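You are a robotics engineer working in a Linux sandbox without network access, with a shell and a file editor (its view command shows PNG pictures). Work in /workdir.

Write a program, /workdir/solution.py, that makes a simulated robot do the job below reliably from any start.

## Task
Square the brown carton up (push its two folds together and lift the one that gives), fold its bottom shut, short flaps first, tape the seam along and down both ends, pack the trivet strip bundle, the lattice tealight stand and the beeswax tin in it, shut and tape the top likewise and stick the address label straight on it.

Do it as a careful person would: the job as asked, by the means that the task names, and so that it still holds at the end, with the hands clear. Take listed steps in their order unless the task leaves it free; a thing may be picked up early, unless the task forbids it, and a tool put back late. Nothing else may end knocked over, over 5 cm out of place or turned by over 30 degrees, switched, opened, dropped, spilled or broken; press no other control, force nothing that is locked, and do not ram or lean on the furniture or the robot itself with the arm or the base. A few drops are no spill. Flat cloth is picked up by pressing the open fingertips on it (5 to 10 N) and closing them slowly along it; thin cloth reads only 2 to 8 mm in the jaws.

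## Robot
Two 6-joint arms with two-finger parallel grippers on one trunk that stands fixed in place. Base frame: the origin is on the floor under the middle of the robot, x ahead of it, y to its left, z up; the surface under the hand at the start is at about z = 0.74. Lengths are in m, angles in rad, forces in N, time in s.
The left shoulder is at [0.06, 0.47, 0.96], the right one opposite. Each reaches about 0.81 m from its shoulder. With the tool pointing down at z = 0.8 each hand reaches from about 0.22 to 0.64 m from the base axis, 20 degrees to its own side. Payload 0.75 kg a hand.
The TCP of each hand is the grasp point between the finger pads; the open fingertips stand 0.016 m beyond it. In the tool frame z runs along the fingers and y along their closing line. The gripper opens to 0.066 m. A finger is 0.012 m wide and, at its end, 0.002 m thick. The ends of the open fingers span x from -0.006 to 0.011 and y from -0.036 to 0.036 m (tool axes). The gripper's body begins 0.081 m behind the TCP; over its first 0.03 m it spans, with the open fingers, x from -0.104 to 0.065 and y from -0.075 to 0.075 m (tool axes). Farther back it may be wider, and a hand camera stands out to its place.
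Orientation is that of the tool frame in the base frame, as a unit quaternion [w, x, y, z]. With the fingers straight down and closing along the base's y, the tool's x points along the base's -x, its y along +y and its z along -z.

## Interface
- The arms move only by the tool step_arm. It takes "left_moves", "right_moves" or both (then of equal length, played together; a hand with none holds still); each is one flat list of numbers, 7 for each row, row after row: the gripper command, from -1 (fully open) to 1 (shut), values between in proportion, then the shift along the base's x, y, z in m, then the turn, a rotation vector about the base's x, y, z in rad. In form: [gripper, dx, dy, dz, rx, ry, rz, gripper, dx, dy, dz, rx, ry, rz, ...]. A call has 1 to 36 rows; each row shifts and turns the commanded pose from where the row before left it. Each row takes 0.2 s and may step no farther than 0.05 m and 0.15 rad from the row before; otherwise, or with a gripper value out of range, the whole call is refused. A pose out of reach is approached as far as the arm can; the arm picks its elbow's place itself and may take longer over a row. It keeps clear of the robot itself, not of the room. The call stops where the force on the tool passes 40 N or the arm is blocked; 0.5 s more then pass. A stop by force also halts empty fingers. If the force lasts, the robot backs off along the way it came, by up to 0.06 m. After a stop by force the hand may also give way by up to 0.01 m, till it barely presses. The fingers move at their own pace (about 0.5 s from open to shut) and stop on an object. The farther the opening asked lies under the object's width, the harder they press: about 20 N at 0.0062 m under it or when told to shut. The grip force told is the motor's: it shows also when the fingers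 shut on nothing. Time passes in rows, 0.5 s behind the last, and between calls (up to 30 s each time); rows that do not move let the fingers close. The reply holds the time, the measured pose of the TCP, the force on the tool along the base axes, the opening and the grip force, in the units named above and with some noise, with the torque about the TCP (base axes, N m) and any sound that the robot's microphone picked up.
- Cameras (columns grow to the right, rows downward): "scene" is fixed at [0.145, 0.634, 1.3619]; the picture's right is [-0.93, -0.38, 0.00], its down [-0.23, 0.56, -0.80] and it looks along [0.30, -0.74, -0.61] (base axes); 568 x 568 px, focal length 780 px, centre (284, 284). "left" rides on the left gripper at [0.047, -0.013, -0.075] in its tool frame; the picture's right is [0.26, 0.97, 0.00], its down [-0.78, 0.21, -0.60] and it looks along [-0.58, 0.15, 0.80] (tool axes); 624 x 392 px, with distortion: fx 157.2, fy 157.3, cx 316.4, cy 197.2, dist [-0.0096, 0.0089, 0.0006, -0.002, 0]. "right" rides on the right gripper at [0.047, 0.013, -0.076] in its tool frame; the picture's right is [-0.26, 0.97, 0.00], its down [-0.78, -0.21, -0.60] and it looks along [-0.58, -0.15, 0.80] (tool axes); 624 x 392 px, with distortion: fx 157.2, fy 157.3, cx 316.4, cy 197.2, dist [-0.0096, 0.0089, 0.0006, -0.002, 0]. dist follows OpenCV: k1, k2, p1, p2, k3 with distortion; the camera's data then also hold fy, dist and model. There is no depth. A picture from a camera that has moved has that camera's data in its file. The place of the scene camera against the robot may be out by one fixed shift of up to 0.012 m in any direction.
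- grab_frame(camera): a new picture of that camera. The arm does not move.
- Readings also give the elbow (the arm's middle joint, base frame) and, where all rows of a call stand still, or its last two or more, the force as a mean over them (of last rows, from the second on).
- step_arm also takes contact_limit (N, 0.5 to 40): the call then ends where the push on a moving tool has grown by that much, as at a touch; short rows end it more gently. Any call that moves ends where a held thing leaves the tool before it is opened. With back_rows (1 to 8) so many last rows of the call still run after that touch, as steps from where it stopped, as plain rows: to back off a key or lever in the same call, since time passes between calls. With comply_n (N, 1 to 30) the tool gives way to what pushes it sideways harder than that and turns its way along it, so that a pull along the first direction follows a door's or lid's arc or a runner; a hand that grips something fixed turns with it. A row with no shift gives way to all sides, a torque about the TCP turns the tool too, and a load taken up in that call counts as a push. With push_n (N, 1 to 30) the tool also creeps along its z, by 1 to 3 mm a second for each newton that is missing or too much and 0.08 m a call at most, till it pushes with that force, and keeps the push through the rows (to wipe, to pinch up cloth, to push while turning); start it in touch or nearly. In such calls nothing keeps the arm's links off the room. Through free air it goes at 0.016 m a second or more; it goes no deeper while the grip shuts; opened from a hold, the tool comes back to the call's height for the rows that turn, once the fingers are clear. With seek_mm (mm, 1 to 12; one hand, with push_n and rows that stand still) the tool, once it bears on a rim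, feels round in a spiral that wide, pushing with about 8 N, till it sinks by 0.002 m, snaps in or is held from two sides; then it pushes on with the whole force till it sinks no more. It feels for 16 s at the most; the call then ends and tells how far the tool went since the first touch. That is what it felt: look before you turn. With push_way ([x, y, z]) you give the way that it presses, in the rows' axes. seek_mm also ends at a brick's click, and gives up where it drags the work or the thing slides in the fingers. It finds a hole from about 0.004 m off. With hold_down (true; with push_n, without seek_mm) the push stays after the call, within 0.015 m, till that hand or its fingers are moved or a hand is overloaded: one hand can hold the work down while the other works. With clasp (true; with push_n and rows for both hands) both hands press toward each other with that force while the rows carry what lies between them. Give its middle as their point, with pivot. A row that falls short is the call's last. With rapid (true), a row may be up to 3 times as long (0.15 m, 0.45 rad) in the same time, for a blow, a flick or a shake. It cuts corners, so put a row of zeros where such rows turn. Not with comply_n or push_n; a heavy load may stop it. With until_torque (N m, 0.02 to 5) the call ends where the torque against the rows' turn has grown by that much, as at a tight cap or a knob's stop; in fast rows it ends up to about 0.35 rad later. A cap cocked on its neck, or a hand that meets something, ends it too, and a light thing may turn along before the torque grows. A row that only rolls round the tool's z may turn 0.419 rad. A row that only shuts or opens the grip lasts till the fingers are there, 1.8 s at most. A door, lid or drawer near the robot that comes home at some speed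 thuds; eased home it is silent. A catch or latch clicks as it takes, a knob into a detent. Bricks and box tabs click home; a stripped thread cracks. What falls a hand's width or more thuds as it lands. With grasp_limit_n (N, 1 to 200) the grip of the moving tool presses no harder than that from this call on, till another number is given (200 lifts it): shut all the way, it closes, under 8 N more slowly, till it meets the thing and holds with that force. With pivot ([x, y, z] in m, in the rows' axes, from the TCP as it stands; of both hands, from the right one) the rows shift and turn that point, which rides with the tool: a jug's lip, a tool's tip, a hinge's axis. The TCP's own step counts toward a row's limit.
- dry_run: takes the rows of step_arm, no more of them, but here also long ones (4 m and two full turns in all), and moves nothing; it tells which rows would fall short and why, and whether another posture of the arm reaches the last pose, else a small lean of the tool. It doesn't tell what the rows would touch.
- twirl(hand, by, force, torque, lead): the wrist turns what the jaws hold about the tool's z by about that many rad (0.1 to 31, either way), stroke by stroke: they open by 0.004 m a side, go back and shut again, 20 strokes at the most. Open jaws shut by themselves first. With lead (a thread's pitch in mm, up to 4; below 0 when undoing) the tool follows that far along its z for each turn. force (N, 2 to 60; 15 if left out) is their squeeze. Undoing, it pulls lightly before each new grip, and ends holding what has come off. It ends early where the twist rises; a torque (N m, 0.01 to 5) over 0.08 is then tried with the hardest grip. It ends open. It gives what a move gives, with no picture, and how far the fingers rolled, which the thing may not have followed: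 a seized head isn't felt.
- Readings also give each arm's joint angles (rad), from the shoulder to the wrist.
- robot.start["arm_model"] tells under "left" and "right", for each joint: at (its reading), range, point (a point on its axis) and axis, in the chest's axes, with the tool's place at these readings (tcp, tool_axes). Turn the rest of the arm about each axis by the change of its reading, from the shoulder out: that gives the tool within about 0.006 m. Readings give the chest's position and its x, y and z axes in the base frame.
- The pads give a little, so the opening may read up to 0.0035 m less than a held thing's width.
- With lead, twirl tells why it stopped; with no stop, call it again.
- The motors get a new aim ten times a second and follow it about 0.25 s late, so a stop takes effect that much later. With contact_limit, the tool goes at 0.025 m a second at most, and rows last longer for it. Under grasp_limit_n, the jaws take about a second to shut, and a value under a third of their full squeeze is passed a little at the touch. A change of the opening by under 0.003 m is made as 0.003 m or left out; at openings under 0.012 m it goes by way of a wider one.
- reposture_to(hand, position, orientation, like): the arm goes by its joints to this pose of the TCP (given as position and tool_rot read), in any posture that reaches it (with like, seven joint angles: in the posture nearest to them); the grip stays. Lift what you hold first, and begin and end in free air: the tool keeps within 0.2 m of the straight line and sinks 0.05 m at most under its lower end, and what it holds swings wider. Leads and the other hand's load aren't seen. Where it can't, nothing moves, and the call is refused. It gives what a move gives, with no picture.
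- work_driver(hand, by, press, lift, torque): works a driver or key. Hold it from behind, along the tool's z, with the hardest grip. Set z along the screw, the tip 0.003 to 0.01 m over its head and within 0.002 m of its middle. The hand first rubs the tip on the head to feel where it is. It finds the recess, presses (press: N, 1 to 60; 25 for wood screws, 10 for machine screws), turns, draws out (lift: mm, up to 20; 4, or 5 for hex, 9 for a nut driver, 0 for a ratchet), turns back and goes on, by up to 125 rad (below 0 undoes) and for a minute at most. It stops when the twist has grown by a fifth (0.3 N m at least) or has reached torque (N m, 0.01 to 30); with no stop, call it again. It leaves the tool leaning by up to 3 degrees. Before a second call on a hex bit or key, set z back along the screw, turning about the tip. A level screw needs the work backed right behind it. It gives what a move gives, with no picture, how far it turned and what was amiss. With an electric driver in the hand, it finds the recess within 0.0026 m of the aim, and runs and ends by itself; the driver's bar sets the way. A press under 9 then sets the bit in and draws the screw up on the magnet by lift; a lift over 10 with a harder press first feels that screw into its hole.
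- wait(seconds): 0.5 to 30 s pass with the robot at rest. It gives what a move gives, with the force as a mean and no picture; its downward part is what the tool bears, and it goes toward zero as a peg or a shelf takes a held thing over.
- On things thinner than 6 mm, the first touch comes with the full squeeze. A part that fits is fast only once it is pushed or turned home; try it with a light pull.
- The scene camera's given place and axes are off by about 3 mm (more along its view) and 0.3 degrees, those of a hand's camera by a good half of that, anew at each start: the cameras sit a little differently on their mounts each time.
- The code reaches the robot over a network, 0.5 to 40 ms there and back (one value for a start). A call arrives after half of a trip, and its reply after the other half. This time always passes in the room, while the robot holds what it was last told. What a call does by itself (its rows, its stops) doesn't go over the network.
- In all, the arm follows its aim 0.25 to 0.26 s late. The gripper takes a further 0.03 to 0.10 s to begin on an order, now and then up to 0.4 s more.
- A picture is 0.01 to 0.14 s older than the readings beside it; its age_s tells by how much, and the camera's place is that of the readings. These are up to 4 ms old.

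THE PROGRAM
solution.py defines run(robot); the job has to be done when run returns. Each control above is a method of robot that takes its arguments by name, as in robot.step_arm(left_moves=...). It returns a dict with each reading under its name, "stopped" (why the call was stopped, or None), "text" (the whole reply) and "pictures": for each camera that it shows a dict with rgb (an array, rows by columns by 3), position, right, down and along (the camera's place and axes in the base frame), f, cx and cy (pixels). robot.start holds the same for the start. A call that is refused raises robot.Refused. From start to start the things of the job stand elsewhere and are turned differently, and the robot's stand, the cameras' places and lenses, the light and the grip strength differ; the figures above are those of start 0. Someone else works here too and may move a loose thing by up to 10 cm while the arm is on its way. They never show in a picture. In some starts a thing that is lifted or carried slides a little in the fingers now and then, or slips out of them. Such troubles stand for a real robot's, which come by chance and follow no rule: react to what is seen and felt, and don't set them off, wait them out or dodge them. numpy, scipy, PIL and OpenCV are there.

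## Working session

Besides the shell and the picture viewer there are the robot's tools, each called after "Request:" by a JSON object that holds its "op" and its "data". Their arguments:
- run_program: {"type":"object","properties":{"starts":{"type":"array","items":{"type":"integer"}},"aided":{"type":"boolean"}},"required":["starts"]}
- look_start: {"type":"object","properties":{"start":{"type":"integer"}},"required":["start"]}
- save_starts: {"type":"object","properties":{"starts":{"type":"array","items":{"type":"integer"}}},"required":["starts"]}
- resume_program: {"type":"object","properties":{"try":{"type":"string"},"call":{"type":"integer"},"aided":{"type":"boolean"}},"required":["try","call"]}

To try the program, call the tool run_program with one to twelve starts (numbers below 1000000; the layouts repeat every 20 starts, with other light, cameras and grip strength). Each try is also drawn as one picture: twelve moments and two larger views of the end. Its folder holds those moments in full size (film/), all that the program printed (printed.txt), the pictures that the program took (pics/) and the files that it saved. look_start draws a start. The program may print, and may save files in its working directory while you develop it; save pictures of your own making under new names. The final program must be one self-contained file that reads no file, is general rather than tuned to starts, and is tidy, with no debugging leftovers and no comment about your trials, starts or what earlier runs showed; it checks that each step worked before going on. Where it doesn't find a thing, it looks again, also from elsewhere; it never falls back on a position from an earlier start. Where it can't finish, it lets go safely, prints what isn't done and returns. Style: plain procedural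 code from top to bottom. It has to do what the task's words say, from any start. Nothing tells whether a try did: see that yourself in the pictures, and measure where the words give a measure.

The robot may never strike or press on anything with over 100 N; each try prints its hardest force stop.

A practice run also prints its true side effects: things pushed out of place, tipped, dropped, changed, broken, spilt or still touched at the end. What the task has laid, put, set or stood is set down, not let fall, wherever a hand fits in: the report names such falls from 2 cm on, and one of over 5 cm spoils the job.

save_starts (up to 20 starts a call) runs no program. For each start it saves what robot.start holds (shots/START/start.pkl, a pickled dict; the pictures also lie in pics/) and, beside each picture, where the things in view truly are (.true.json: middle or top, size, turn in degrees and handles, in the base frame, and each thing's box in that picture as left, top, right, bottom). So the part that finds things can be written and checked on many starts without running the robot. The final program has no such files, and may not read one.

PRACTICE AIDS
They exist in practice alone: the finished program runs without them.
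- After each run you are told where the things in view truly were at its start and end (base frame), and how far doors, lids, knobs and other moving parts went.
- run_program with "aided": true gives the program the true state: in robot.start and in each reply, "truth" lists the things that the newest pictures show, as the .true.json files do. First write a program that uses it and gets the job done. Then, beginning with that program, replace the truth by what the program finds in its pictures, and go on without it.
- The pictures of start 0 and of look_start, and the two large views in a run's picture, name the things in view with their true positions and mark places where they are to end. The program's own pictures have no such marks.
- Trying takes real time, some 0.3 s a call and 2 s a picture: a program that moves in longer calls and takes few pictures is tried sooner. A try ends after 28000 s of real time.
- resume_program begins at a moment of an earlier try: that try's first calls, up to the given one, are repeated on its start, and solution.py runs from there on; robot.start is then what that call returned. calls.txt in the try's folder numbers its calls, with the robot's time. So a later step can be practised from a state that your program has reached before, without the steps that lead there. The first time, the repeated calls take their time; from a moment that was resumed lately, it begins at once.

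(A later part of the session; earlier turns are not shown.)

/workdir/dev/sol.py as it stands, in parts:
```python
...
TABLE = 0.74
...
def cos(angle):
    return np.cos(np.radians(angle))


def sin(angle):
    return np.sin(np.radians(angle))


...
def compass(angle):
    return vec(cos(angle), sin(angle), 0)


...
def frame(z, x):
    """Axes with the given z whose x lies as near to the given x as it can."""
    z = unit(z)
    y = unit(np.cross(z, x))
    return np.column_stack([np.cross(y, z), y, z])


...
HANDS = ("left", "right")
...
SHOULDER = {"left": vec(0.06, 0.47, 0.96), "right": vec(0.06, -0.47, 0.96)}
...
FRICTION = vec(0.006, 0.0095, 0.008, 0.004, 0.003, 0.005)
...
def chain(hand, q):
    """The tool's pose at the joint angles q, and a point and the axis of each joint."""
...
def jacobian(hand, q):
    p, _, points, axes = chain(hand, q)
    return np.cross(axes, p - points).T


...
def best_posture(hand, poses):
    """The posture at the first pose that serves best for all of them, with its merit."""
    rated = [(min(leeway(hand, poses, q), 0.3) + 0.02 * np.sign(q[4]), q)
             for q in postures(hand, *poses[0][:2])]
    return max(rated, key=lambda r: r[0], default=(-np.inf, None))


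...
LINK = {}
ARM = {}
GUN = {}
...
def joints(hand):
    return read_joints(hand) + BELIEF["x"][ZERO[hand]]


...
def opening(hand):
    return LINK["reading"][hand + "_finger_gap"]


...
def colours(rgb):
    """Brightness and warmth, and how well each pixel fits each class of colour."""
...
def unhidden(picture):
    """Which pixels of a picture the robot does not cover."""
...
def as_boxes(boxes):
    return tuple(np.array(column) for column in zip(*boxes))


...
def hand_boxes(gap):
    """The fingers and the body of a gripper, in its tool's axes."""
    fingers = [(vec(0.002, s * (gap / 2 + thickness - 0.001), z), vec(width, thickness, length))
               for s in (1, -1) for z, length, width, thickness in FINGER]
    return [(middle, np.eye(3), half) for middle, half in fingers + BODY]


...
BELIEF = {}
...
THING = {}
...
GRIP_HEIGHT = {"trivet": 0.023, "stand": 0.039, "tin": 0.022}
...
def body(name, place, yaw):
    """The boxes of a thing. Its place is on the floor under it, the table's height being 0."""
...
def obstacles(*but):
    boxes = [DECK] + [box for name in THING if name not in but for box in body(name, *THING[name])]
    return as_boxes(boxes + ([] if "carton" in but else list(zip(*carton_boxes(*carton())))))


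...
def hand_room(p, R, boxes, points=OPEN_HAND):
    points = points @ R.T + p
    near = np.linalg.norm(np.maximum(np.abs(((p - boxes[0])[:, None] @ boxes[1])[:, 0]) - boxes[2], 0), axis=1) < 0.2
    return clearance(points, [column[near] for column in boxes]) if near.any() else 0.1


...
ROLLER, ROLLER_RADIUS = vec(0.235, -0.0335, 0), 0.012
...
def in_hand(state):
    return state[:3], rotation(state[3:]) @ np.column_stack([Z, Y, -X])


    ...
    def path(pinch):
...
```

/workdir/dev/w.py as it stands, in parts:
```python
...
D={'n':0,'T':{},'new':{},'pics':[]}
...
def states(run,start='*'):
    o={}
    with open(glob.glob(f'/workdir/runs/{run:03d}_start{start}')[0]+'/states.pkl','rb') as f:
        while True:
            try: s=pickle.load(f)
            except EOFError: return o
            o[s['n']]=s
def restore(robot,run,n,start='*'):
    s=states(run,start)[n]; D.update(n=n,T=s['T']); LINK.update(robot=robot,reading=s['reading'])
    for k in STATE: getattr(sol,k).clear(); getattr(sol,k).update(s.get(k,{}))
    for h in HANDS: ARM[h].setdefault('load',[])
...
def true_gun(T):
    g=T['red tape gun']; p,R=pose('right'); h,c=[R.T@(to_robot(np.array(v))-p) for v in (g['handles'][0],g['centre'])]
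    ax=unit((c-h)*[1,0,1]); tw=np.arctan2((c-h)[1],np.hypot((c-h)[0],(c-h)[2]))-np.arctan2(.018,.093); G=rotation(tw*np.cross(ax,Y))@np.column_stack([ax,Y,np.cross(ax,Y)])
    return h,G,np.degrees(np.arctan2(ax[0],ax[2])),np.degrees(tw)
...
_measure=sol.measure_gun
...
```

```bash
cd /workdir; cat > dev/fr2.py <<'E'
import sys; sys.path.insert(0,'/workdir/dev')
from w import *
def data(run,start):
    S=states(run,start); out={h:[] for h in HANDS}; prev={}
    for n in sorted(S):
        s=S[n]; LINK['reading']=s['reading']; BELIEF.update(s['BELIEF'])
        for h in HANDS:
            a=s['ARM'][h]; q=joints(h)
            if h in prev and not a['push'].any() and np.abs(q-prev[h]).max()>0.15 and not(h=='right' and s['GUN']) and not s['reading'].get('stopped'):
                ok=(np.abs(q-prev[h])>0.03)&(np.abs(a['way'])==1)
                fr=a.get('drag',FRICTION)
                out[h].append((q,a['way'],a['bias']+fr*a['way']+a['q']-q,ok,a['q']-q))
            prev[h]=q
    return out
if __name__=='__main__':
  for st in sys.argv[2:]:
    d=data(int(sys.argv[1]),st)
    for h in HANDS:
        q,w,o,ok,e=map(np.array,zip(*d[h])); s=''
        for j in range(6):
            m=ok[:,j]; A=np.c_[np.ones(m.sum()),w[m,j]]; c=np.linalg.lstsq(A,o[m,j],rcond=None)[0]; r=o[m,j]-A@c
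            s+=' | %3.0f f%4.1f r%.1f e%.1f'%(c[0]*1e3,c[1]*1e3,r.std()*1e3,np.sqrt((e[m,j]**2).mean())*1e3)
        print(st,h[0],len(q),s)
E
python3 dev/fr2.py 87 43 32 46 47 50 25
```

```text
43 l 144  | -43 f48.8 r122.3 e135.8 |  14 f42.4 r98.7 e110.9 | -21 f26.9 r105.6 e110.8 |  -6 f 8.4 r17.9 e19.1 |  -5 f 9.5 r47.7 e49.4 | -29 f47.6 r233.3 e237.7
43 r 173  |  21 f34.0 r121.6 e127.4 |  16 f36.7 r120.7 e127.3 | -23 f36.4 r119.0 e123.1 |  -4 f 7.8 r35.7 e36.2 |  -2 f 5.9 r26.4 e26.0 | -20 f22.7 r173.6 e176.5
32 l 171  | -41 f44.2 r133.2 e143.9 |  10 f35.6 r97.4 e105.4 | -16 f20.6 r69.9 e70.8 |   2 f 8.2 r26.8 e28.1 |  -3 f 7.3 r33.6 e34.4 | -40 f78.6 r301.2 e312.6
32 r 196  |  16 f40.8 r120.8 e126.5 |   8 f23.6 r89.7 e92.2 | -12 f43.8 r124.3 e129.3 |  -2 f 5.2 r30.2 e30.5 |   3 f 5.8 r25.9 e25.4 | -14 f21.8 r151.8 e153.9
46 l 101  | -18 f20.3 r64.1 e67.9 |   4 f27.3 r93.9 e98.5 | -19 f20.6 r105.3 e108.3 |   4 f18.2 r38.8 e39.6 | -19 f14.3 r55.1 e57.1 | -65 f55.4 r263.9 e277.0
46 r 103  |   3 f13.9 r53.8 e54.2 |   4 f15.8 r68.2 e71.2 | -12 f25.9 r81.6 e83.6 |  -5 f10.2 r31.3 e31.1 |   1 f 3.0 r20.9 e19.8 | -11 f 8.4 r114.2 e115.4
47 l 106  | -32 f36.4 r91.6 e101.2 |   8 f33.4 r93.3 e102.2 | -16 f18.5 r57.7 e59.5 |   6 f19.1 r66.9 e67.4 |  -6 f 4.9 r37.9 e39.7 | -15 f34.6 r216.5 e219.3
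47 r 106  |   5 f18.5 r63.5 e65.1 |   6 f20.1 r83.5 e84.7 | -12 f19.1 r73.1 e72.7 |  -1 f 8.6 r33.9 e33.5 |  -1 f 5.8 r21.2 e20.9 |  -5 f15.2 r129.2 e131.1
50 l 135  | -32 f41.2 r97.6 e109.2 |  12 f35.9 r106.0 e112.5 | -13 f30.1 r83.2 e86.5 |  -3 f12.5 r45.4 e46.7 |  -7 f 6.7 r39.3 e38.8 |  41 f76.4 r282.8 e293.3
50 r 125  |  28 f34.5 r127.4 e134.4 |  19 f33.0 r115.9 e121.0 | -23 f41.4 r146.6 e149.8 |   2 f11.9 r31.5 e32.3 |  -2 f 3.1 r19.1 e18.1 |  -7 f21.7 r84.5 e86.3
25 l 69  | -42 f48.9 r113.3 e127.2 |  19 f47.1 r106.8 e121.8 | -22 f22.1 r57.8 e61.3 |   6 f 9.3 r30.5 e30.9 |  -7 f 1.6 r20.3 e20.9 | -39 f31.5 r216.0 e220.8
25 r 73  |  19 f31.4 r96.3 e101.2 |   7 f21.3 r85.4 e88.4 | -14 f29.2 r103.9 e105.5 | -10 f14.8 r41.1 e41.9 |  -5 f 4.9 r26.2 e25.9 | -12 f20.3 r139.3 e140.6
```

```bash
cd /workdir; sed -i "s/and not s\['reading'\].get('stopped'):/and not s['reading'].get('stopped') and np.abs(a['q']-q).max()<0.04:/" dev/fr2.py; python3 dev/fr2.py 87 43 32 46 47 50 25
```

```text
43 l 122  |   2 f 2.7 r4.3 e5.9 | -16 f12.2 r7.6 e9.6 |  -8 f 9.9 r11.1 e11.9 |  -4 f 5.9 r13.2 e14.1 |  -3 f 1.6 r9.4 e9.1 |   3 f 3.5 r15.6 e14.1
43 r 157  |  -1 f 4.1 r6.5 e6.9 | -13 f 7.6 r11.9 e10.6 |  -4 f 9.0 r10.6 e10.9 |   1 f 1.6 r9.6 e9.5 |  -3 f 3.9 r7.9 e8.4 |   1 f 3.1 r10.9 e11.1
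32 l 147  |   0 f 2.9 r3.5 e5.1 | -15 f10.9 r7.4 e7.3 | -12 f 9.3 r7.8 e7.9 |   2 f 3.2 r10.3 e11.1 |   0 f 2.5 r7.8 e6.4 |  -3 f 4.2 r9.0 e10.7
32 r 175  |   1 f 3.4 r5.6 e6.2 |  -8 f 6.1 r7.8 e9.3 | -12 f11.3 r8.1 e8.8 |   1 f 3.2 r8.6 e9.3 |   1 f 3.5 r7.9 e6.8 |   2 f 6.6 r10.7 e10.2
46 l 81  |  -2 f 3.6 r4.4 e5.8 | -14 f10.5 r7.1 e8.0 |  -8 f 9.6 r11.1 e10.4 |   4 f 3.3 r13.3 e10.8 |  -5 f 3.0 r10.0 e9.0 |  -5 f 3.0 r11.3 e11.9
46 r 93  |   0 f 4.7 r4.7 e5.6 |  -5 f 6.5 r7.7 e8.4 | -12 f11.5 r8.6 e8.6 |   1 f 2.7 r9.2 e10.2 |  -1 f 2.4 r10.6 e9.5 |   2 f 2.5 r8.6 e11.0
47 l 82  |   0 f 3.1 r5.3 e6.5 | -16 f11.1 r10.5 e8.5 |  -9 f 9.7 r13.2 e10.7 |   4 f 3.1 r12.3 e12.7 |  -5 f 2.8 r13.7 e9.8 |  -7 f 2.2 r12.5 e14.3
47 r 98  |   0 f 5.5 r6.9 e6.8 |  -7 f 7.0 r10.8 e10.4 |  -8 f 7.5 r10.6 e10.9 |   2 f 2.5 r10.1 e11.0 |  -2 f 4.3 r9.5 e10.3 |  -1 f 0.9 r11.4 e13.2
50 l 99  |   0 f 4.4 r5.7 e4.8 | -15 f10.7 r7.4 e7.9 |  -4 f 7.6 r12.3 e11.9 |   1 f 3.8 r9.2 e9.2 |  -5 f 1.0 r12.3 e10.1 |  -2 f 3.1 r7.5 e8.9
50 r 112  |   1 f 4.8 r5.5 e5.7 |  -7 f 6.8 r10.8 e10.4 |  -9 f 8.1 r9.1 e9.5 |   2 f 3.5 r9.7 e10.1 |  -2 f 2.5 r7.5 e7.5 |  -1 f 5.5 r8.4 e9.1
25 l 54  |  -1 f 4.7 r3.7 e5.2 | -16 f12.5 r6.8 e8.6 | -10 f 7.2 r11.0 e11.5 |   5 f 2.4 r11.5 e11.5 |  -3 f 2.0 r8.4 e8.5 |  -6 f 3.9 r9.9 e11.7
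25 r 62  |   1 f 4.6 r7.1 e7.4 |  -6 f 8.3 r7.6 e7.9 |  -6 f 8.0 r8.4 e8.3 |   1 f 3.4 r8.4 e10.0 |  -4 f 2.0 r9.3 e10.9 |  -2 f 7.7 r8.7 e12.3
```

```bash
cd /workdir; cat >> dev/fr2.py <<'E'
E
cat > /tmp/b.py <<'E'
import sys; sys.path.insert(0,'/workdir/dev')
from fr2 import *
for st in sys.argv[2:]:
    d=data(int(sys.argv[1]),st)
    for h in HANDS:
        A=[];b=[];E=[]
        for q,w,o,ok,e in d[h]:
            if not ok[:3].all(): continue
            J=jacobian(h,q); A.append(np.c_[J,J*w]); b.append(J@o); E.append(J@e)
        A=np.vstack(A); b=np.hstack(b); p0=np.r_[SAG,FRICTION]; W=np.diag([1/0.01]*6+[1/0.004]*6)*0.002
        c=p0+np.linalg.lstsq(np.vstack([A,W]),np.r_[b-A@p0,np.zeros(12)],rcond=None)[0]
        print(st,h[0],len(E),'bias',(c[:6]*1e3).round(),'fric',(c[6:]*1e3).round(1),'res',((b-A@c).reshape(-1,3).std(0)*1e3).round(1),'now',(np.array(E).std(0)*1e3).round(1))
E
python3 /tmp/b.py 87 43 32 46 47 50 25
```

```text
43 l 81 bias [  2. -18.  -8.  -4.  -3.   0.] fric [ 2.7 10.6  7.1  3.7  4.4  5. ] res [1.9 1.6 3.4] now [2.9 2.  4.1]
43 r 73 bias [ -2. -16.  -5.   0.  -2.  -0.] fric [ 3.6  7.4 10.4  3.   0.3  5. ] res [2.2 1.9 3.4] now [2.5 2.  3.7]
32 l 86 bias [  1. -17. -10.  -4.  -4.  -0.] fric [2.7 9.6 8.2 4.8 1.2 5. ] res [1.5 1.1 3.8] now [2.7 1.7 3.8]
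32 r 86 bias [  1. -15.  -6.   3.  -8.   0.] fric [ 2.9  6.3 10.3  1.8  0.   5. ] res [1.5 1.3 2.6] now [2.1 1.9 3.2]
46 l 57 bias [  1. -17.  -6.  -7.  -7.  -0.] fric [3.3 9.9 9.6 3.8 0.6 5. ] res [1.9 1.5 4.2] now [3.5 1.4 3.8]
46 r 68 bias [ -0.  -9. -11.  -1.  -1.  -0.] fric [ 4.2  7.4 12.1  2.2  0.2  5. ] res [1.1 1.4 2.7] now [2.4 1.7 3.1]
47 l 51 bias [  0. -18.  -8.  -0.  -4.  -0.] fric [ 2.4 11.1  9.3  4.6  4.1  5. ] res [1.9 1.7 4.6] now [3.6 2.  3.8]
47 r 54 bias [ -1. -12.  -4.   2.  -7.  -0.] fric [3.4 6.6 7.9 5.7 1.7 5. ] res [1.9 1.7 4.2] now [2.8 2.2 2.8]
50 l 55 bias [  2. -17.  -3. -12. -10.  -0.] fric [ 4.   9.3 12.1  6.9  2.9  5. ] res [1.3 1.7 4.3] now [1.9 2.  4.8]
50 r 51 bias [  2. -11.  -4.  -5.  -9.  -0.] fric [3.4 4.3 8.2 2.9 2.  5. ] res [1.7 1.6 4.1] now [2.4 1.8 4.4]
25 l 36 bias [  0. -17.  -9.  -2.  -2.   0.] fric [ 3.8 11.4  7.7  3.9  4.9  5. ] res [1.6 1.2 3.9] now [3.1 1.4 3.7]
25 r 33 bias [ -1. -11.  -3.   3.  -9.   0.] fric [ 3.9  8.4 10.   1.4  1.1  5. ] res [1.5 1.5 3.1] now [2.4 2.  2.4]
```

```bash
cd /workdir; cat > /tmp/b.py <<'E'
import sys; sys.path.insert(0,'/workdir/dev')
from fr2 import *
def grav(h,q):
    p,R,pts,ax=chain(h,q)
    ms=[((pts[1]+pts[2])/2,1,0.8),((pts[2]+pts[4])/2,2,0.7),(pts[4]+0.07*R[:,2],4,0.9)]
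    return np.array([sum(m*np.cross(ax[j],c-pts[j])[2] for c,k,m in ms if k>=j) for j in range(6)])*9.8
ALL={h:[] for h in HANDS}
for st in sys.argv[2:]:
    d=data(int(sys.argv[1]),st)
    for h in HANDS:
        A=[];b=[];E=[]
        for q,w,o,ok,e in d[h]:
            if not ok[:3].all(): continue
            J=jacobian(h,q); g=grav(h,q)/STIFFNESS; A.append(np.c_[J,J*w,J*g,J*w*abs(g)]); b.append(J@o); E.append(J@e)
        A=np.vstack(A); b=np.hstack(b); ALL[h].append((A,b)); p0=np.r_[0*SAG,FRICTION/2,np.zeros(12)]; W=np.diag([1/0.004]*6+[1/0.004]*6+[1/0.3]*12)*0.002
        c=p0+np.linalg.lstsq(np.vstack([A,W]),np.r_[b-A@p0,np.zeros(24)],rcond=None)[0]
        print(st,h[0],len(E),'b',(c[:5]*1e3).round(),'f',(c[6:11]*1e3).round(1),'sg',c[13:17].round(2),'fg',c[19:23].round(2),'res',((b-A@c).reshape(-1,3).std(0)*1e3).round(1))
A=np.vstack([a for h in HANDS for a,b in ALL[h]]); b=np.hstack([b for h in HANDS for a,b in ALL[h]])
c=p0+np.linalg.lstsq(np.vstack([A,W]),np.r_[b-A@p0,np.zeros(24)],rcond=None)[0]
print('b',(c[:5]*1e3).round(),'f',(c[6:11]*1e3).round(1),'sg',c[13:17].round(2),'fg',c[19:23].round(2),'res',((b-A@c).reshape(-1,3).std(0)*1e3).round(1))
E
python3 /tmp/b.py 87 43 32 46 47 50 25
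```

```text
43 l 81 b [ 1. -1. -5. -1. -2.] f [ 2.6  0.6  7.3 -0.2  2. ] sg [0.37 0.2  0.18 0.02] fg [0.26 0.04 0.04 0.28] res [1.8 1.5 2.3]
43 r 73 b [-2. -2. -1.  0.  3.] f [3.5 1.6 3.2 2.4 0.3] sg [0.36 0.31 0.33 0.33] fg [ 0.23  0.3  -0.03 -0.12] res [2.  1.7 3. ]
32 l 86 b [ 1.  1. -5. -1. -2.] f [ 2.6 -0.8  6.2  1.4  0.4] sg [0.41 0.28 0.31 0.08] fg [ 0.27  0.12 -0.09 -0.15] res [1.4 1.  2.7]
32 r 86 b [ 1. -0. -2.  2. -3.] f [2.8 2.1 6.1 2.  1.2] sg [0.44 0.4  0.18 0.04] fg [ 0.24  0.19 -0.11  0.01] res [1.3 1.2 2.3]
46 l 57 b [ 0. -1. -3. -2. -1.] f [ 3.3 -3.8  6.4  0.8 -0.5] sg [0.38 0.31 0.3  0.18] fg [ 0.39  0.18 -0.04  0.23] res [1.7 1.5 3.2]
46 r 68 b [-1. -1. -2. -1. -0.] f [4.1 6.5 7.3 0.3 0. ] sg [0.25 0.46 0.53 0.1 ] fg [0.06 0.19 0.27 0.  ] res [1.1 1.2 2.6]
47 l 51 b [ 0. -6. -3.  1. -1.] f [ 2.4 -2.5  5.8  2.5  2.8] sg [0.27 0.26 0.28 0.16] fg [ 0.35  0.18 -0.04  0.12] res [1.8 1.7 3.9]
47 r 54 b [-2.  4.  3.  2. -3.] f [3.4 6.7 7.2 4.3 1.8] sg [0.45 0.51 0.33 0.07] fg [ 0.06 -0.03  0.16  0.09] res [1.7 1.6 3.8]
50 l 55 b [ 1. -1. -4. -3. -5.] f [ 4.  -0.7  4.7  1.6  2.6] sg [0.4  0.1  0.09 0.27] fg [ 0.26  0.31 -0.01 -0.19] res [1.2 1.7 3.7]
50 r 51 b [ 1.  2.  1. -4. -5.] f [ 3.6 -0.3  4.4  2.2  2.2] sg [ 0.38  0.4   0.19 -0.17] fg [0.22 0.13 0.11 0.06] res [1.7 1.4 3.9]
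25 l 36 b [-0. -4. -2.  1. -1.] f [ 3.8 -1.4  4.8  0.5  3.1] sg [0.3  0.33 0.25 0.24] fg [ 0.32  0.16 -0.06  0.05] res [1.5 1.1 3.1]
25 r 33 b [-0. -0.  1.  2. -5.] f [3.9 7.4 4.8 1.  1. ] sg [0.38 0.29 0.07 0.14] fg [ 0.12  0.2  -0.05 -0.09] res [1.3 1.5 3. ]
b [ 1. -0. -1. -2. -3.] f [3.1 0.4 6.9 1.2 1.1] sg [0.4  0.32 0.86 0.35] fg [0.26 0.11 0.15 0.15] res [1.7 1.5 3.3]
```

```bash
cd /workdir; cat > /tmp/b.py <<'E'
import sys; sys.path.insert(0,'/workdir/dev')
from fr2 import *
import pickle
DD={(run,st):data(run,st) for run,sts in ((87,'43 32 46 47 50 25'),(86,'41')) for st in sts.split()}
def feats(kind,h,q,w):
    J=jacobian(h,q); p,R,pts,ax=chain(h,q); r=np.cross(ax[1],pts[2:].mean(0)-pts[1])[2]; r3=np.cross(ax[2],pts[4:].mean(0)-pts[2])[2]
    F=[J[:,:5],(J*w)[:,:5]]
    if kind>=1: F+=[J[:,1:2]*r,J[:,1:2]*w[1]*r]
    if kind>=2: F+=[J[:,2:3]*r3,J[:,2:3]*w[2]*r3]
    if kind>=3: F+=[J[:,4:5]*ax[4]@np.eye(1) if 0 else J[:,4:5]*np.cross(ax[4],R[:,2])[2],J[:,3:4]*np.cross(ax[3],R[:,2])[2]]
    return np.hstack(F)
for kind in range(4):
    A=[];b=[]
    for d in DD.values():
        for h in HANDS:
            for q,w,o,ok,e in d[h]:
                if ok[:3].all(): A.append(feats(kind,h,q,w)); b.append(jacobian(h,q)@o)
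    A=np.vstack(A); b=np.hstack(b); c=np.linalg.lstsq(A,b,rcond=None)[0]; r=(b-A@c).reshape(-1,3)
    print(kind,(c*1e3).round(1),(r.std(0)*1e3).round(1),(np.percentile(abs(r),95,axis=0)*1e3).round(1))
E
python3 /tmp/b.py
```

```text
0 [  1.4 -17.4  -5.3  -5.6  -7.9   3.3   9.6   9.4   3.9   1.7] [1.9 1.8 4. ] [3.8 3.6 8.7]
1 [  0.7  -0.2  -9.2  -1.9  -3.1   3.3   0.2   9.7   2.2   1.4  48.4 -32.3] [1.7 1.6 3.3] [3.5 3.3 7.3]
2 [  0.5   0.4  -1.6  -1.   -2.3   3.3  -0.2   5.8   1.9   1.7  48.9 -33.1  27.8 -12.2] [1.7 1.6 3.3] [3.4 3.2 7.4]
3 [  0.6   0.4  -0.4  -2.2  -3.6   3.3   0.1   6.7   1.7   1.6  49.4 -31.8  26.5  -9.1   3.4  13.6] [1.7 1.6 3.2] [3.4 3.2 7.5]
```

```bash
cd /workdir; cat > dev/greg.py <<'E'
import sys; sys.path.insert(0,'/workdir/dev')
from w import *
import w
from multiprocessing import Pool
def load(pat):
    for f in sorted(sum([glob.glob(f'/workdir/runs/{p}/guns.pkl') for p in pat],[])):
        d=os.path.dirname(f); run,st=os.path.basename(d).split('_start'); S=states(int(run),st)
        with open(f,'rb') as h:
            while True:
                try: g=pickle.load(h)
                except EOFError: break
                if g['tag']=='m' and 'red tape gun' in g['T']: yield run,st,g,S[g['n']]
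def one(a):
    run,st,g,s=a; LINK['reading']=s['reading']; BELIEF.update(g['B']); ARM.update(s['ARM']); D['T']={'frame':g['frame']} if g['frame'] else {}
    p=g['pics'][0]; p.update(colours(p['rgb'])); p.setdefault('parts',{h:hand_boxes(opening(h)) for h in HANDS}); p['clear']=unhidden(p)
    sol.take=lambda c:p; GUN['state']=g['before'].copy(); fits=[]; fe=sol.fit_edges
    sol.fit_edges=lambda *a:(fits.append(fe(*a)),fits[-1])[1]
    try: w._measure(g['first']); ok=1
    except RuntimeError: ok=0
    sol.fit_edges=fe
    h,G,an,tw=true_gun(g['T']); q,Q=in_hand(GUN['state']); e=(q+Q@ROLLER-h-G@ROLLER)*1000; b=max(fits,key=lambda f:f['score'])
    return run,st,g['n'],g['first'],ok,an,e,b['share'],b['score'],len(fits)
if __name__=='__main__':
    first=sys.argv[1]=='first'
    with Pool(4) as P: R=P.map(one,[a for a in load(sys.argv[2:]) if a[2]['first']==first])
    for r in R:
        if first or not r[4] or abs(r[6]).max()>6 or r[7]<0.68: print(*r[:3],'ok' if r[4] else 'FAIL','swing %.0f'%r[5],r[6].round(),'share %.2f score %.0f fits %d'%r[7:])
    E=np.array([r[6] for r in R if r[4]]); print(len(R),'failed',sum(not r[4] for r in R),E.mean(0).round(1),E.std(0).round(1),'share',np.percentile([r[7] for r in R],[0,10,50]).round(2))
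E
nproc; time python3 dev/greg.py first '08[4-7]_*'
```

```text
2
085 41 175 ok swing -3 [ 4. -4. -8.] share 0.87 score 162 fits 5
085 41 266 ok swing -1 [ 3. -3. -8.] share 0.90 score 165 fits 5
085 42 161 ok swing 12 [-2.  6.  3.] share 0.84 score 148 fits 5
085 42 240 ok swing 9 [-1.  5.  2.] share 0.88 score 151 fits 5
086 41 168 ok swing -3 [-1. -1. -6.] share 0.87 score 162 fits 5
086 41 247 ok swing -5 [ 0. -2. -6.] share 0.87 score 160 fits 5
086 41 557 ok swing -4 [-2. -3. -6.] share 0.89 score 162 fits 5
086 41 635 ok swing -8 [-1. -1. -6.] share 0.88 score 150 fits 10
086 50 224 ok swing -6 [-6. -2.  0.] share 0.87 score 118 fits 5
086 50 301 ok swing -7 [-6. -1.  0.] share 0.84 score 125 fits 5
087 25 165 ok swing -9 [ 0.  3. -2.] share 0.89 score 124 fits 10
087 25 241 ok swing -7 [ 2.  4. -1.] share 0.86 score 124 fits 5
087 32 234 FAIL swing -11 [60.  6.  5.] share 0.38 score 61 fits 10
087 32 263 ok swing -10 [-5.  1.  1.] share 0.82 score 108 fits 10
087 32 339 ok swing -10 [-2.  2.  1.] share 0.85 score 118 fits 10
087 32 692 FAIL swing -12 [63.  4.  5.] share 0.39 score 58 fits 10
087 32 721 ok swing -11 [-3.  2.  2.] share 0.84 score 107 fits 10
087 32 800 ok swing -11 [-2.  1.  1.] share 0.82 score 116 fits 10
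087 32 829 FAIL swing -12 [63.  1.  3.] share 0.34 score 55 fits 10
087 32 857 ok swing -10 [-2.  2.  2.] share 0.85 score 118 fits 10
087 43 237 ok swing -4 [-2.  1.  2.] share 0.88 score 138 fits 5
087 43 316 ok swing -5 [-2. -3.  1.] share 0.86 score 138 fits 5
087 43 650 ok swing -5 [-3. -1.  2.] share 0.87 score 141 fits 5
087 43 728 ok swing -4 [-2. -1.  2.] share 0.87 score 137 fits 5
087 46 227 ok swing -6 [-5. -2. -0.] share 0.86 score 139 fits 10
087 47 222 ok swing -2 [-2.  0.  6.] share 0.91 score 139 fits 5
087 47 300 ok swing 6 [-5.  1.  6.] share 0.89 score 150 fits 5
087 50 211 ok swing -7 [-7. -3. -1.] share 0.88 score 121 fits 5
087 50 290 ok swing -5 [-5. -3.  1.] share 0.84 score 127 fits 5
29 failed 3 [-2.2 -0.1 -0.4] [2.7 2.7 3.9] share [0.34 0.73 0.87]
real	0m28.067s
user	0m53.640s
sys	0m0.601s
```

```bash
cd /workdir; dev/f 79 35 | grep -B3 -A4 "left the tool" | cut -c1-150; echo; dev/f 85 47 | grep -B2 -A3 LOST; echo; dev/f 87 47 | grep -A3 -B3 "LOST"; python3 - <<'E'
import sys; sys.path.insert(0,'/workdir/dev')
from w import *
for run,st,ns in ((87,'47',range(410,432)),):
    S=states(run,st)
    for n in ns:
        r=S[n]['reading']; print(n,r['time_s'],r['right_finger_gap'],r['right_grip_force'],np.round(r['right_position'],3),r.get('heard'),r.get('stopped'), S[n]['T'].get('beeswax tin',{}).get('centre'))
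E
```

```text
splay n=399 0.325 -0.174 0.793 yaw -92 c 89 f -64 -1 -55 1 89 92 91 92 | err -0 2 0 a 0.2 c -0
MARK splayed call 399 t 726.3
pick_and_put n=438 0.325 -0.175 0.794 yaw -92 c 89 f -63 -1 -54 1 89 92 91 91 | err -0 1 1 a 0.3 c -0
 STOP 460 step_arm stopped in row 5 left hand: the held thing left the tool; the commanded pose is now the measured one []
pick_and_put n=509 0.324 -0.174 0.793 yaw -92 c 89 f -62 -1 -53 1 89 92 91 91 | err -3 2 1 a 0.2 c -0
 STOP 526 step_arm stopped in row 5 left hand: the held thing left the tool; the commanded pose is now the measured one []
pick_and_put n=570 0.324 -0.176 0.793 yaw -92 c 89 f -62 -1 -53 1 89 92 90 91 | err -2 1 1 a 0.2 c -0
MARK packed call 580 t 1045.6
approach n=584 0.326 -0.175 0.792 yaw -92 c 89 f -61 -1 -54 1 88 91 92 91 | err -1 2 0 a 0.4 c -0
unsplay n=592 0.327 -0.176 0.793 yaw -93 c 89 f -22 -1 -21 1 88 91 92 91 | err -0 2 0 a 0.3 c -0

 put left 0.042 from [0.396 -0.015 0.763] to [0.302 0.186 0.763] ok
MARK carry:trivet -> True call 54 t 118.7
 put right 0.052 from [0.6 -0.032 0.781] to [0.48 0.008 0.781] LOST
MARK search_for:stand call 75 t 165.0
ABORT RuntimeError'the right hand cannot reach [0.56 -0.09 0.85]' ['run' 1978 'square_up' 1933 'g' 108 'make_room' 1165 '<genexpr>' 1165 'bring' 1145 'g' 108 'carry' 1079

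MARK carry:trivet -> False call 414 t 843.8
MARK carry:trivet -> False call 414 t 843.8
MARK carry:trivet -> False call 414 t 843.8
 put right tin from [0.289 0.093 0.763] to [0.275 -0.13 0.781] LOST
MARK search_for:tin call 437 t 905.6
 put right tin from [0.354 0.078 0.763] to [0.275 -0.126 0.781] ok
MARK carry:tin -> True call 461 t 947.4
410 837.3 0.0 18.9 [ 0.414 -0.136  0.96 ] None None [0.298, 0.088, 0.75]
411 838.3 0.0655 0.0 [ 0.413 -0.135  0.99 ] None None [0.298, 0.088, 0.75]
412 838.3 0.0655 0.0 [ 0.413 -0.135  0.99 ] None None [0.298, 0.088, 0.75]
413 838.3 0.0655 0.0 [ 0.413 -0.135  0.99 ] None None [0.298, 0.088, 0.75]
414 843.8 0.0655 0.0 [ 0.411 -0.425  1.076] None None [0.298, 0.088, 0.75]
415 848.0 0.0655 0.0 [ 0.41  -0.425  1.076] None None [0.298, 0.088, 0.75]
416 854.9 0.0655 0.0 [0.291 0.095 0.987] None None [0.298, 0.088, 0.75]
417 856.6 0.0655 0.1 [0.294 0.095 0.842] None None [0.298, 0.088, 0.75]
418 856.6 0.0655 0.1 [0.294 0.095 0.842] None None [0.298, 0.088, 0.75]
419 857.5 0.0655 0.1 [0.297 0.097 0.841] None None [0.298, 0.088, 0.75]
420 858.2 0.0655 0.0 [0.305 0.09  0.837] None None [0.298, 0.088, 0.75]
421 859.0 0.0655 0.2 [0.3   0.095 0.841] None None [0.298, 0.088, 0.75]
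422 860.5 0.0655 0.0 [0.302 0.097 0.778] None None [0.298, 0.088, 0.75]
423 862.0 0.0403 0.1 [0.301 0.095 0.771] None None [0.298, 0.088, 0.75]
424 862.9 0.0603 0.1 [0.3   0.095 0.772] None None [0.298, 0.088, 0.75]
425 865.7 0.0603 0.0 [0.297 0.092 0.993] None None [0.298, 0.088, 0.75]
426 870.0 0.0603 0.0 [ 0.392 -0.468  1.057] None None [0.298, 0.088, 0.75]
427 877.8 0.0603 0.1 [ 0.391 -0.468  1.056] None None [0.298, 0.088, 0.75]
428 885.5 0.0603 0.0 [ 0.39  -0.469  1.056] None None [0.298, 0.088, 0.75]
429 887.8 0.0603 0.1 [ 0.39  -0.469  1.056] None None [0.298, 0.088, 0.75]
430 887.8 0.0603 0.1 [ 0.39  -0.469  1.056] None None [0.358, 0.075, 0.75]
431 890.0 0.0603 0.0 [ 0.39  -0.469  1.056] None None [0.358, 0.075, 0.75]
```

```bash
cd /workdir; dev/f 87 47 | grep "MARK\|put\|align" | uniq -c | cut -c1-100; python3 dev/dall.py 7 2>&1 | tail -5 | cut -c1-900; cat dev/dall.py dev/dsum
```

```text
      1 align [-8 -1 0] 0.3 worst 0.0019
      1 MARK find_everything call 28 t 56.0
      1  put left trivet from [0.395 -0.015 0.763] to [0.302 0.186 0.763] ok
      1 MARK carry:trivet -> True call 51 t 115.5
      2 MARK carry:stand -> False call 51 t 115.5
      1 MARK make_room call 51 t 115.5
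      1 MARK drag call 80 t 170.5
      1 MARK open_folds call 110 t 220.4
      1 MARK roll_over call 133 t 261.2
      1 MARK start_short_flaps call 146 t 295.6
      1 MARK crease_short_flaps call 162 t 356.1
      1 MARK turn_carton call 176 t 382.4
      1 MARK crease_long_flaps call 199 t 434.6
      1 MARK turn_carton call 212 t 460.2
      1 MARK tape_half call 264 t 551.4
      1 MARK turn_carton call 277 t 573.4
      1 MARK turn_carton call 290 t 597.8
      1 MARK tape_half call 342 t 689.3
      1 MARK roll_over call 363 t 725.0
      1 MARK roll_over call 381 t 760.9
      1 MARK turn_carton call 381 t 760.9
      1 MARK splay call 413 t 838.3
      3 MARK carry:trivet -> False call 414 t 843.8
      1  put right tin from [0.289 0.093 0.763] to [0.275 -0.13 0.781] LOST
      1 MARK search_for:tin call 437 t 905.6
      1  put right tin from [0.354 0.078 0.763] to [0.275 -0.126 0.781] ok
      1 MARK carry:tin -> True call 461 t 947.4
      1 MARK carry:trivet -> False call 461 t 947.4
      1  put left trivet from [0.303 0.185 0.763] to [0.28 0.029 0.763] ok
      1 MARK carry:trivet -> True call 479 t 977.2
      1  put right trivet from [0.276 0.032 0.763] to [0.332 -0.186 0.778] ok
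      1 MARK carry:trivet -> True call 503 t 1014.7
      3 MARK carry:stand -> False call 503 t 1014.7
      3 MARK carry:stand -> False call 515 t 1036.4
      3 MARK carry:stand -> False call 527 t 1051.3
      3 MARK carry:stand -> False call 539 t 1066.3
 7 |room room 26l lim -0.00 r 0.59 hh 310 body 40 l:tri(0.30,0.19) 19/31 lean9 r:sta(0.48,0.00) 20/31 lean39 |open room 8l lim 0.09 r 0.59 hh 51 body 87  |stand room -12l lim 0.01 r 0.45 hh 201 body 59 @roll_over:1505  |bottom room 50l lim 0.05 r 0.58 hh 21 body 8  |tape room 51l lim 0.09 r 0.58 hh 129 body 39  |over room 5l lim -0.00 r 0.44 hh 200 body 75  |fill room 11l lim 0.12 r 0.59 hh 20 body 7 r:tin(0.27,-0.13) 25/11 lean19 l:tri(0.28,0.03) 51/23 lean0 r:tri(0.33,-0.19) 23/7 lean0 l:sta(0.26,0.02) 10/18 lean19 r:sta(0.27,-0.20) 14/11 lean9 |top room -4l lim 0.24 r 0.56 hh 44 body -1 @old_shut:2128/turn:2115/turn_carton:1633  |tape2 room -4l lim 0.24 r 0.56 hh 105 body 38 @ape_seam:2138/turn:2115/turn_carton:1633  |label room 20l lim 0.33 r 0.53 hh 25 body 30  (18s)
"""whole job on the fake robot"""
import sys; sys.path.insert(0,'/workdir/dev')
from dry import *
D['warn']=0.003
notes=[]
_pp=sol.pick_and_put
def pp(hand,n,path,target):
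    D['ignore']=(n,); B=obstacles(n)
    notes.append('%s:%s(%.2f,%.2f) %d/%d lean%d'%(hand[0],n[:3],*path[-1][0][:2],hand_room(*path[1],B)*1000,hand_room(*path[-1],B,LETTING_GO[n])*1000,np.degrees(np.arccos(-path[1][1][2,2])))); return _pp(hand,n,path,target)
sol.pick_and_put=pp
def wrapn(f,ign=()):
    def g():
        notes.clear(); D['ignore']=ign; f(); return ' '.join(notes)
    return g
def unpack():
    for g in GOODS: THING.pop(g)
def shut():
    sol.print=lambda *a,**k:0
sol.insist=lambda step,*a:step(*a)
ALL=dict(room=wrapn(lambda:make_room(plan_site())),open=wrapn(open_folds),stand=wrapn(lambda:roll_over(onto_flaps,-Z)),bottom=wrapn(sol.fold_bottom),tape=wrapn(sol.tape_seam,('gun',)),over=wrapn(sol.turn_over),fill=wrapn(sol.fill),up=unpack,top=wrapn(sol.fold_shut),tape2=wrapn(sol.tape_seam,('gun',*GOODS)),label=wrapn(stick_label,('label',*GOODS)))
if __name__=='__main__':
    for n in map(int,sys.argv[1:]): stages(n,list(ALL.items()))
#!/bin/bash
export OMP_NUM_THREADS=1 OPENBLAS_NUM_THREADS=1; cd /workdir
A=""; B=""; k=0; for n in ${@:-$(seq 0 19)}; do if [ $((k%2)) = 0 ]; then A="$A $n"; else B="$B $n"; fi; k=$((k+1)); done
(python3 dev/dall.py $A > /tmp/a1.txt &  python3 dev/dall.py $B > /tmp/a2.txt; wait); cat /tmp/a1.txt /tmp/a2.txt | sort -n | python3 -c "
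import sys,re
for l in sys.stdin:
    P=l.split('|'); o=P[0].strip()
    for p in P[1:]:
        m=re.match(r'(\w+) room (\S+?)([lr]) lim (\S+) r (\S+) hh (\S+) body (\S+)(.*)',p)
        if m[1] in('room','fill'): o+=' '+m[1]+'['+' '.join(re.findall(r'[lr]:[a-z]{3}',p))+']'
        if 'FAIL' in p or float(m[2])<(-4 if m[1] in('top','tape2') else -1 if m[1]=='open' else 2) or float(m[4])<-0.01 or float(m[6])<10: o+='\n     '+re.sub(r'[lr]:[a-z]{3}\S+ \S+ lean\d+','',p.strip())[:230]
    print(o)
"
```

View /workdir/runs/087_start47/film.png

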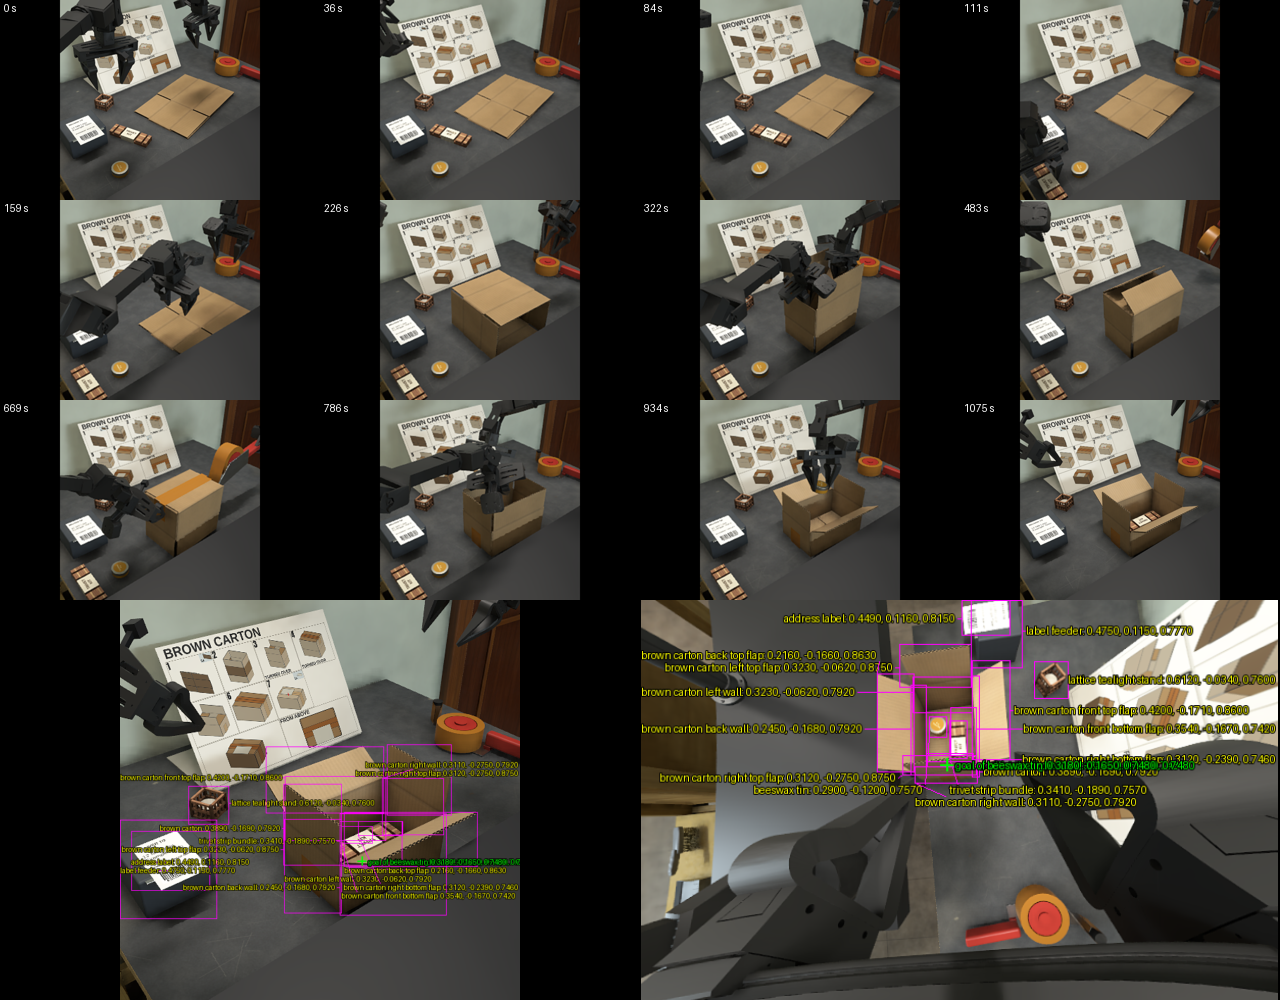

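```bash
cd /workdir; cat > /tmp/c.py <<'E'
import sys; sys.path.insert(0,'/workdir/dev')
from w import *
for n in (51,503):
    restore(None,87,n,'47'); print(n,{k:(v[0].round(3),v[1]) for k,v in THING.items()})
    name='stand'; place,yaw=THING[name]; boxes=obstacles(name)
    for hand in HANDS:
        for lean in (20,-20,30,-30,40,-40,50,-50,60,-60):
            for way in yaw+np.arange(0,360,90):
                R=frame(sin(lean)*compass(way)-cos(lean)*Z,compass(way)); p=place+(TABLE+GRIP_HEIGHT[name])*Z-0.0025*R[:,0]
                w=lambda p:np.linalg.norm(p-0.2*R[:,2]-SHOULDER[hand])
                if w(p)<0.62: print(hand,lean,way,'reach %.3f %.3f'%(w(p),w(p+.07*Z)),'room %.0f'%(1000*hand_room(p,R,boxes)),[ '%s %.0f'%(k,1000*hand_room(p,R,as_boxes(body(k,*THING[k])))) for k in ('leaflet','label')],'post %.2f'%best_posture(hand,[(p,R),(p+.07*Z,R)])[0])
E
python3 /tmp/c.py
```

```text
51 {'trivet': (array([0.3  , 0.186, 0.   ]), np.float64(180.0)), 'stand': (array([ 0.605, -0.032,  0.   ]), np.int64(0)), 'tin': (array([0.289, 0.089, 0.   ]), np.int64(0)), 'label': (array([0.441, 0.116, 0.   ]), np.int64(-1)), 'leaflet': (array([ 0.656, -0.275,  0.   ]), np.int64(2)), 'gun': (array([ 0.376, -0.658,  0.   ]), np.int64(9))}
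right 40 0 reach 0.604 0.604 room 18 ['leaflet 35', 'label 18'] post -inf
right -40 180 reach 0.606 0.607 room 21 ['leaflet 35', 'label 21'] post -inf
right 50 0 reach 0.589 0.587 room 12 ['leaflet 36', 'label 12'] post -0.02
right 50 90 reach 0.617 0.614 room -2 ['leaflet -2', 'label 80'] post -inf
right -50 180 reach 0.591 0.589 room 12 ['leaflet 35', 'label 12'] post -0.03
right -50 270 reach 0.618 0.616 room -1 ['leaflet -1', 'label 79'] post -inf
right 60 0 reach 0.580 0.574 room 12 ['leaflet 36', 'label 12'] post -0.02
right 60 90 reach 0.611 0.606 room -3 ['leaflet -3', 'label 79'] post -inf
right -60 180 reach 0.581 0.575 room 11 ['leaflet 36', 'label 11'] post -0.01
right -60 270 reach 0.612 0.607 room -2 ['leaflet -2', 'label 79'] post -inf
503 {'trivet': (array([ 0.333, -0.19 ,  0.012]), np.float64(267.58816509814704)), 'stand': (array([ 0.605, -0.032,  0.   ]), np.int64(0)), 'tin': (array([ 0.276, -0.126,  0.012]), np.float64(147.0869365234043)), 'label': (array([0.441, 0.116, 0.   ]), np.int64(-1)), 'leaflet': (array([ 0.656, -0.275,  0.   ]), np.int64(2)), 'gun': (array([ 0.366, -0.663,  0.   ]), np.float64(8.0))}
right 40 0 reach 0.604 0.604 room 8 ['leaflet 35', 'label 18'] post -inf
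right -40 180 reach 0.606 0.607 room 19 ['leaflet 35', 'label 21'] post -inf
right 50 0 reach 0.589 0.587 room 1 ['leaflet 36', 'label 12'] post -0.02
right 50 90 reach 0.617 0.614 room -2 ['leaflet -2', 'label 80'] post -inf
right -50 180 reach 0.591 0.589 room 2 ['leaflet 35', 'label 12'] post -0.03
right -50 270 reach 0.618 0.616 room -1 ['leaflet -1', 'label 79'] post -inf
right 60 0 reach 0.580 0.574 room 1 ['leaflet 36', 'label 12'] post -0.02
right 60 90 reach 0.611 0.606 room -3 ['leaflet -3', 'label 79'] post -inf
right -60 180 reach 0.581 0.575 room -1 ['leaflet 36', 'label 11'] post -0.01
right -60 270 reach 0.612 0.607 room -2 ['leaflet -2', 'label 79'] post -inf
```

```bash
cd /workdir; ls runs | tr '\n' ' ' | tail -c 1500; echo; du -sh runs; df -h /workdir | tail -1; cat dev/sv.py | head -40; cat runs/087_start47/pics/004_left.json | head -c 700; grep -n "grab_frame" runs/087_start47/calls.txt | head -14 | tr '\n' ' '; ls runs/087_start47/pics | head -34 | grep png | tr '\n' ' '
```

```text
002_start0 003_start9 004_start9 005_start9 006_start9 007_start8 008_start8 009_start8 010_start8 011_start8 012_start0 013_start0 014_start0 015_start0 016_start0 017_start0 018_start0 019_start2 020_start2 021_start2 022_start2 023_start2 024_start2 025_start2 026_start2 027_start2 028_start2 029_start2 030_start2 031_start2 032_start2 033_start2 034_start2 035_start2 036_start2 037_start2 038_start2 039_start2 040_start2 041_start2 042_start2 043_start2 044_start2 045_start2 046_start2 047_start2 048_start2 049_start2 050_start2 051_start2 052_start2 053_start2 054_start2 055_start2 056_start2 057_start2 058_start2 059_start2 060_start2 061_start2 062_start2 063_start2 064_start15 064_start2 064_start9 065_start20 065_start21 065_start23 065_start24 065_start26 065_start27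 065_start28 065_start30 065_start31 065_start34 065_start36 065_start37 066_start22 066_start25 066_start29 066_start32 066_start33 066_start35 066_start38 066_start39 067_start35 068_start35 069_start35 070_start35 071_start35 072_start35 073_start35 074_start35 075_start35 076_start35 077_start35 078_start35 079_start35 080_start35 081_start35 082_start35 083_start35 084_start35 085_start41 085_start42 085_start46 085_start47 085_start50 085_start53 086_start25 086_start32 086_start41 086_start46 086_start47 086_start50 087_start25 087_start32 087_start43 087_start46 087_start47 087_start50 
2.9G	runs
/dev/vda        252G  4.4G   77G   6% /
import sys; sys.path.insert(0,'/workdir/dev')
from w import *
class Fake:
    def __init__(s,p): s.p=p
    def grab_frame(s,camera): p=s.p; return {'pictures':{camera:dict(rgb=p['rgb'],position=p['place'],right=p['axes'][:,0],down=p['axes'][:,1],along=p['axes'][:,2],f=p['focal'][0],fy=p['focal'][1],cx=p['centre'][0],cy=p['centre'][1],dist=p['lens'])}}
def fatten(p):
    keep=dict(LINK); rj,op=sol.read_joints,sol.opening; sol.read_joints=lambda h:p['joints'][h]; sol.opening=lambda h:p['gaps'][h]; LINK['robot']=Fake(p); c=sol.call; sol.call=lambda n,**k:LINK['robot'].grab_frame(**k)
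    import w; q=w._take(p['name']); sol.read_joints,sol.opening,sol.call=rj,op,c; LINK.update(keep); return {**p,**q}
def load(d,f='survey.pkl'):
    P=[fatten(p) for p in pickle.load(open(d+'/'+f,'rb'))]; T={}
    for p in P: T.update(p['truth'])
    return P,T
RUNS=sorted(glob.glob('/workdir/runs/06[56]_*'),key=lambda d:d[-2:])
def reset(): BELIEF.update(x=np.zeros(45),P=np.zeros((45,45)),axes=np.eye(3))
def robot_mask(p):
    H,W=p['rgb'].shape[:2]; u,v=np.meshgrid(np.arange(0,W,2),np.arange(0,H,2)); P=np.stack([(u-p['centre'][0])/p['focal'][0],(v-p['centre'][1])/p['focal'][1],1+0*u],-1).reshape(-1,3)*2
    return cv2.resize(hidden(P,seen_from(robot_boxes(p),*camera_pose(p))).reshape(u.shape).astype('u1'),(W,H),interpolation=0)
def sheet(ims,cols,f='/tmp/m.png',scale=1):
    h=max(i.shape[0] for i in ims); w=max(i.shape[1] for i in ims); ims=[np.pad(i,((0,h-i.shape[0]),(0,w-i.shape[1]),(0,0))) for i in ims]
    while len(ims)%cols: ims.append(ims[0]*0)
    m=np.vstack([np.hstack(ims[i:i+cols]) for i in range(0,len(ims),cols)]); cv2.imwrite(f,cv2.resize(m,None,fx=scale,fy=scale,interpolation=cv2.INTER_AREA if scale<1 else cv2.INTER_CUBIC)[...,::-1])
if __name__=='__main__':
    reset(); P,T=load(RUNS[3]); ims=[]
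    for p in P:
        if p['name']=='scene': continue
        im=p['rgb'].copy(); cv2.drawContours(im,cv2.findContours(robot_mask(p),1,1)[0],-1,(0,255,0)); ims.append(im)
    sheet(ims,3)
{"position": [0.4464, 0.2979, 1.213], "right": [0.9796, -0.1991, -0.0255], "down": [-0.1303, -0.7276, 0.6735], "along": [-0.1527, -0.6564, -0.7387], "f": 157.2, "cx": 316.4, "cy": 197.2, "fy": 157.3, "dist": [-0.0096, 0.0089, 0.0006, -0.002, 0], "model": "radial", "age_s": 0.048}3:3 6.9 s grab_frame 5:5 11.0 s grab_frame 7:7 14.2 s grab_frame 9:9 17.5 s grab_frame 11:11 22.3 s grab_frame 12:12 22.4 s grab_frame 15:15 28.4 s grab_frame 18:18 37.0 s grab_frame 20:20 41.9 s grab_frame 22:22 47.1 s grab_frame 24:24 50.0 s grab_frame 26:26 52.8 s grab_frame 27:27 53.0 s grab_frame 33:33 90.8 s grab_frame 000_left.png 000_right.png 000_scene.png 004_left.png 006_left.png 009_left.png 011_left.png 014_left.png 015_scene.png 019_right.png 023_right.png 026_right.png 029_right.png 031_right.png 034_right.png 035_scene.png 044_left.png 
```

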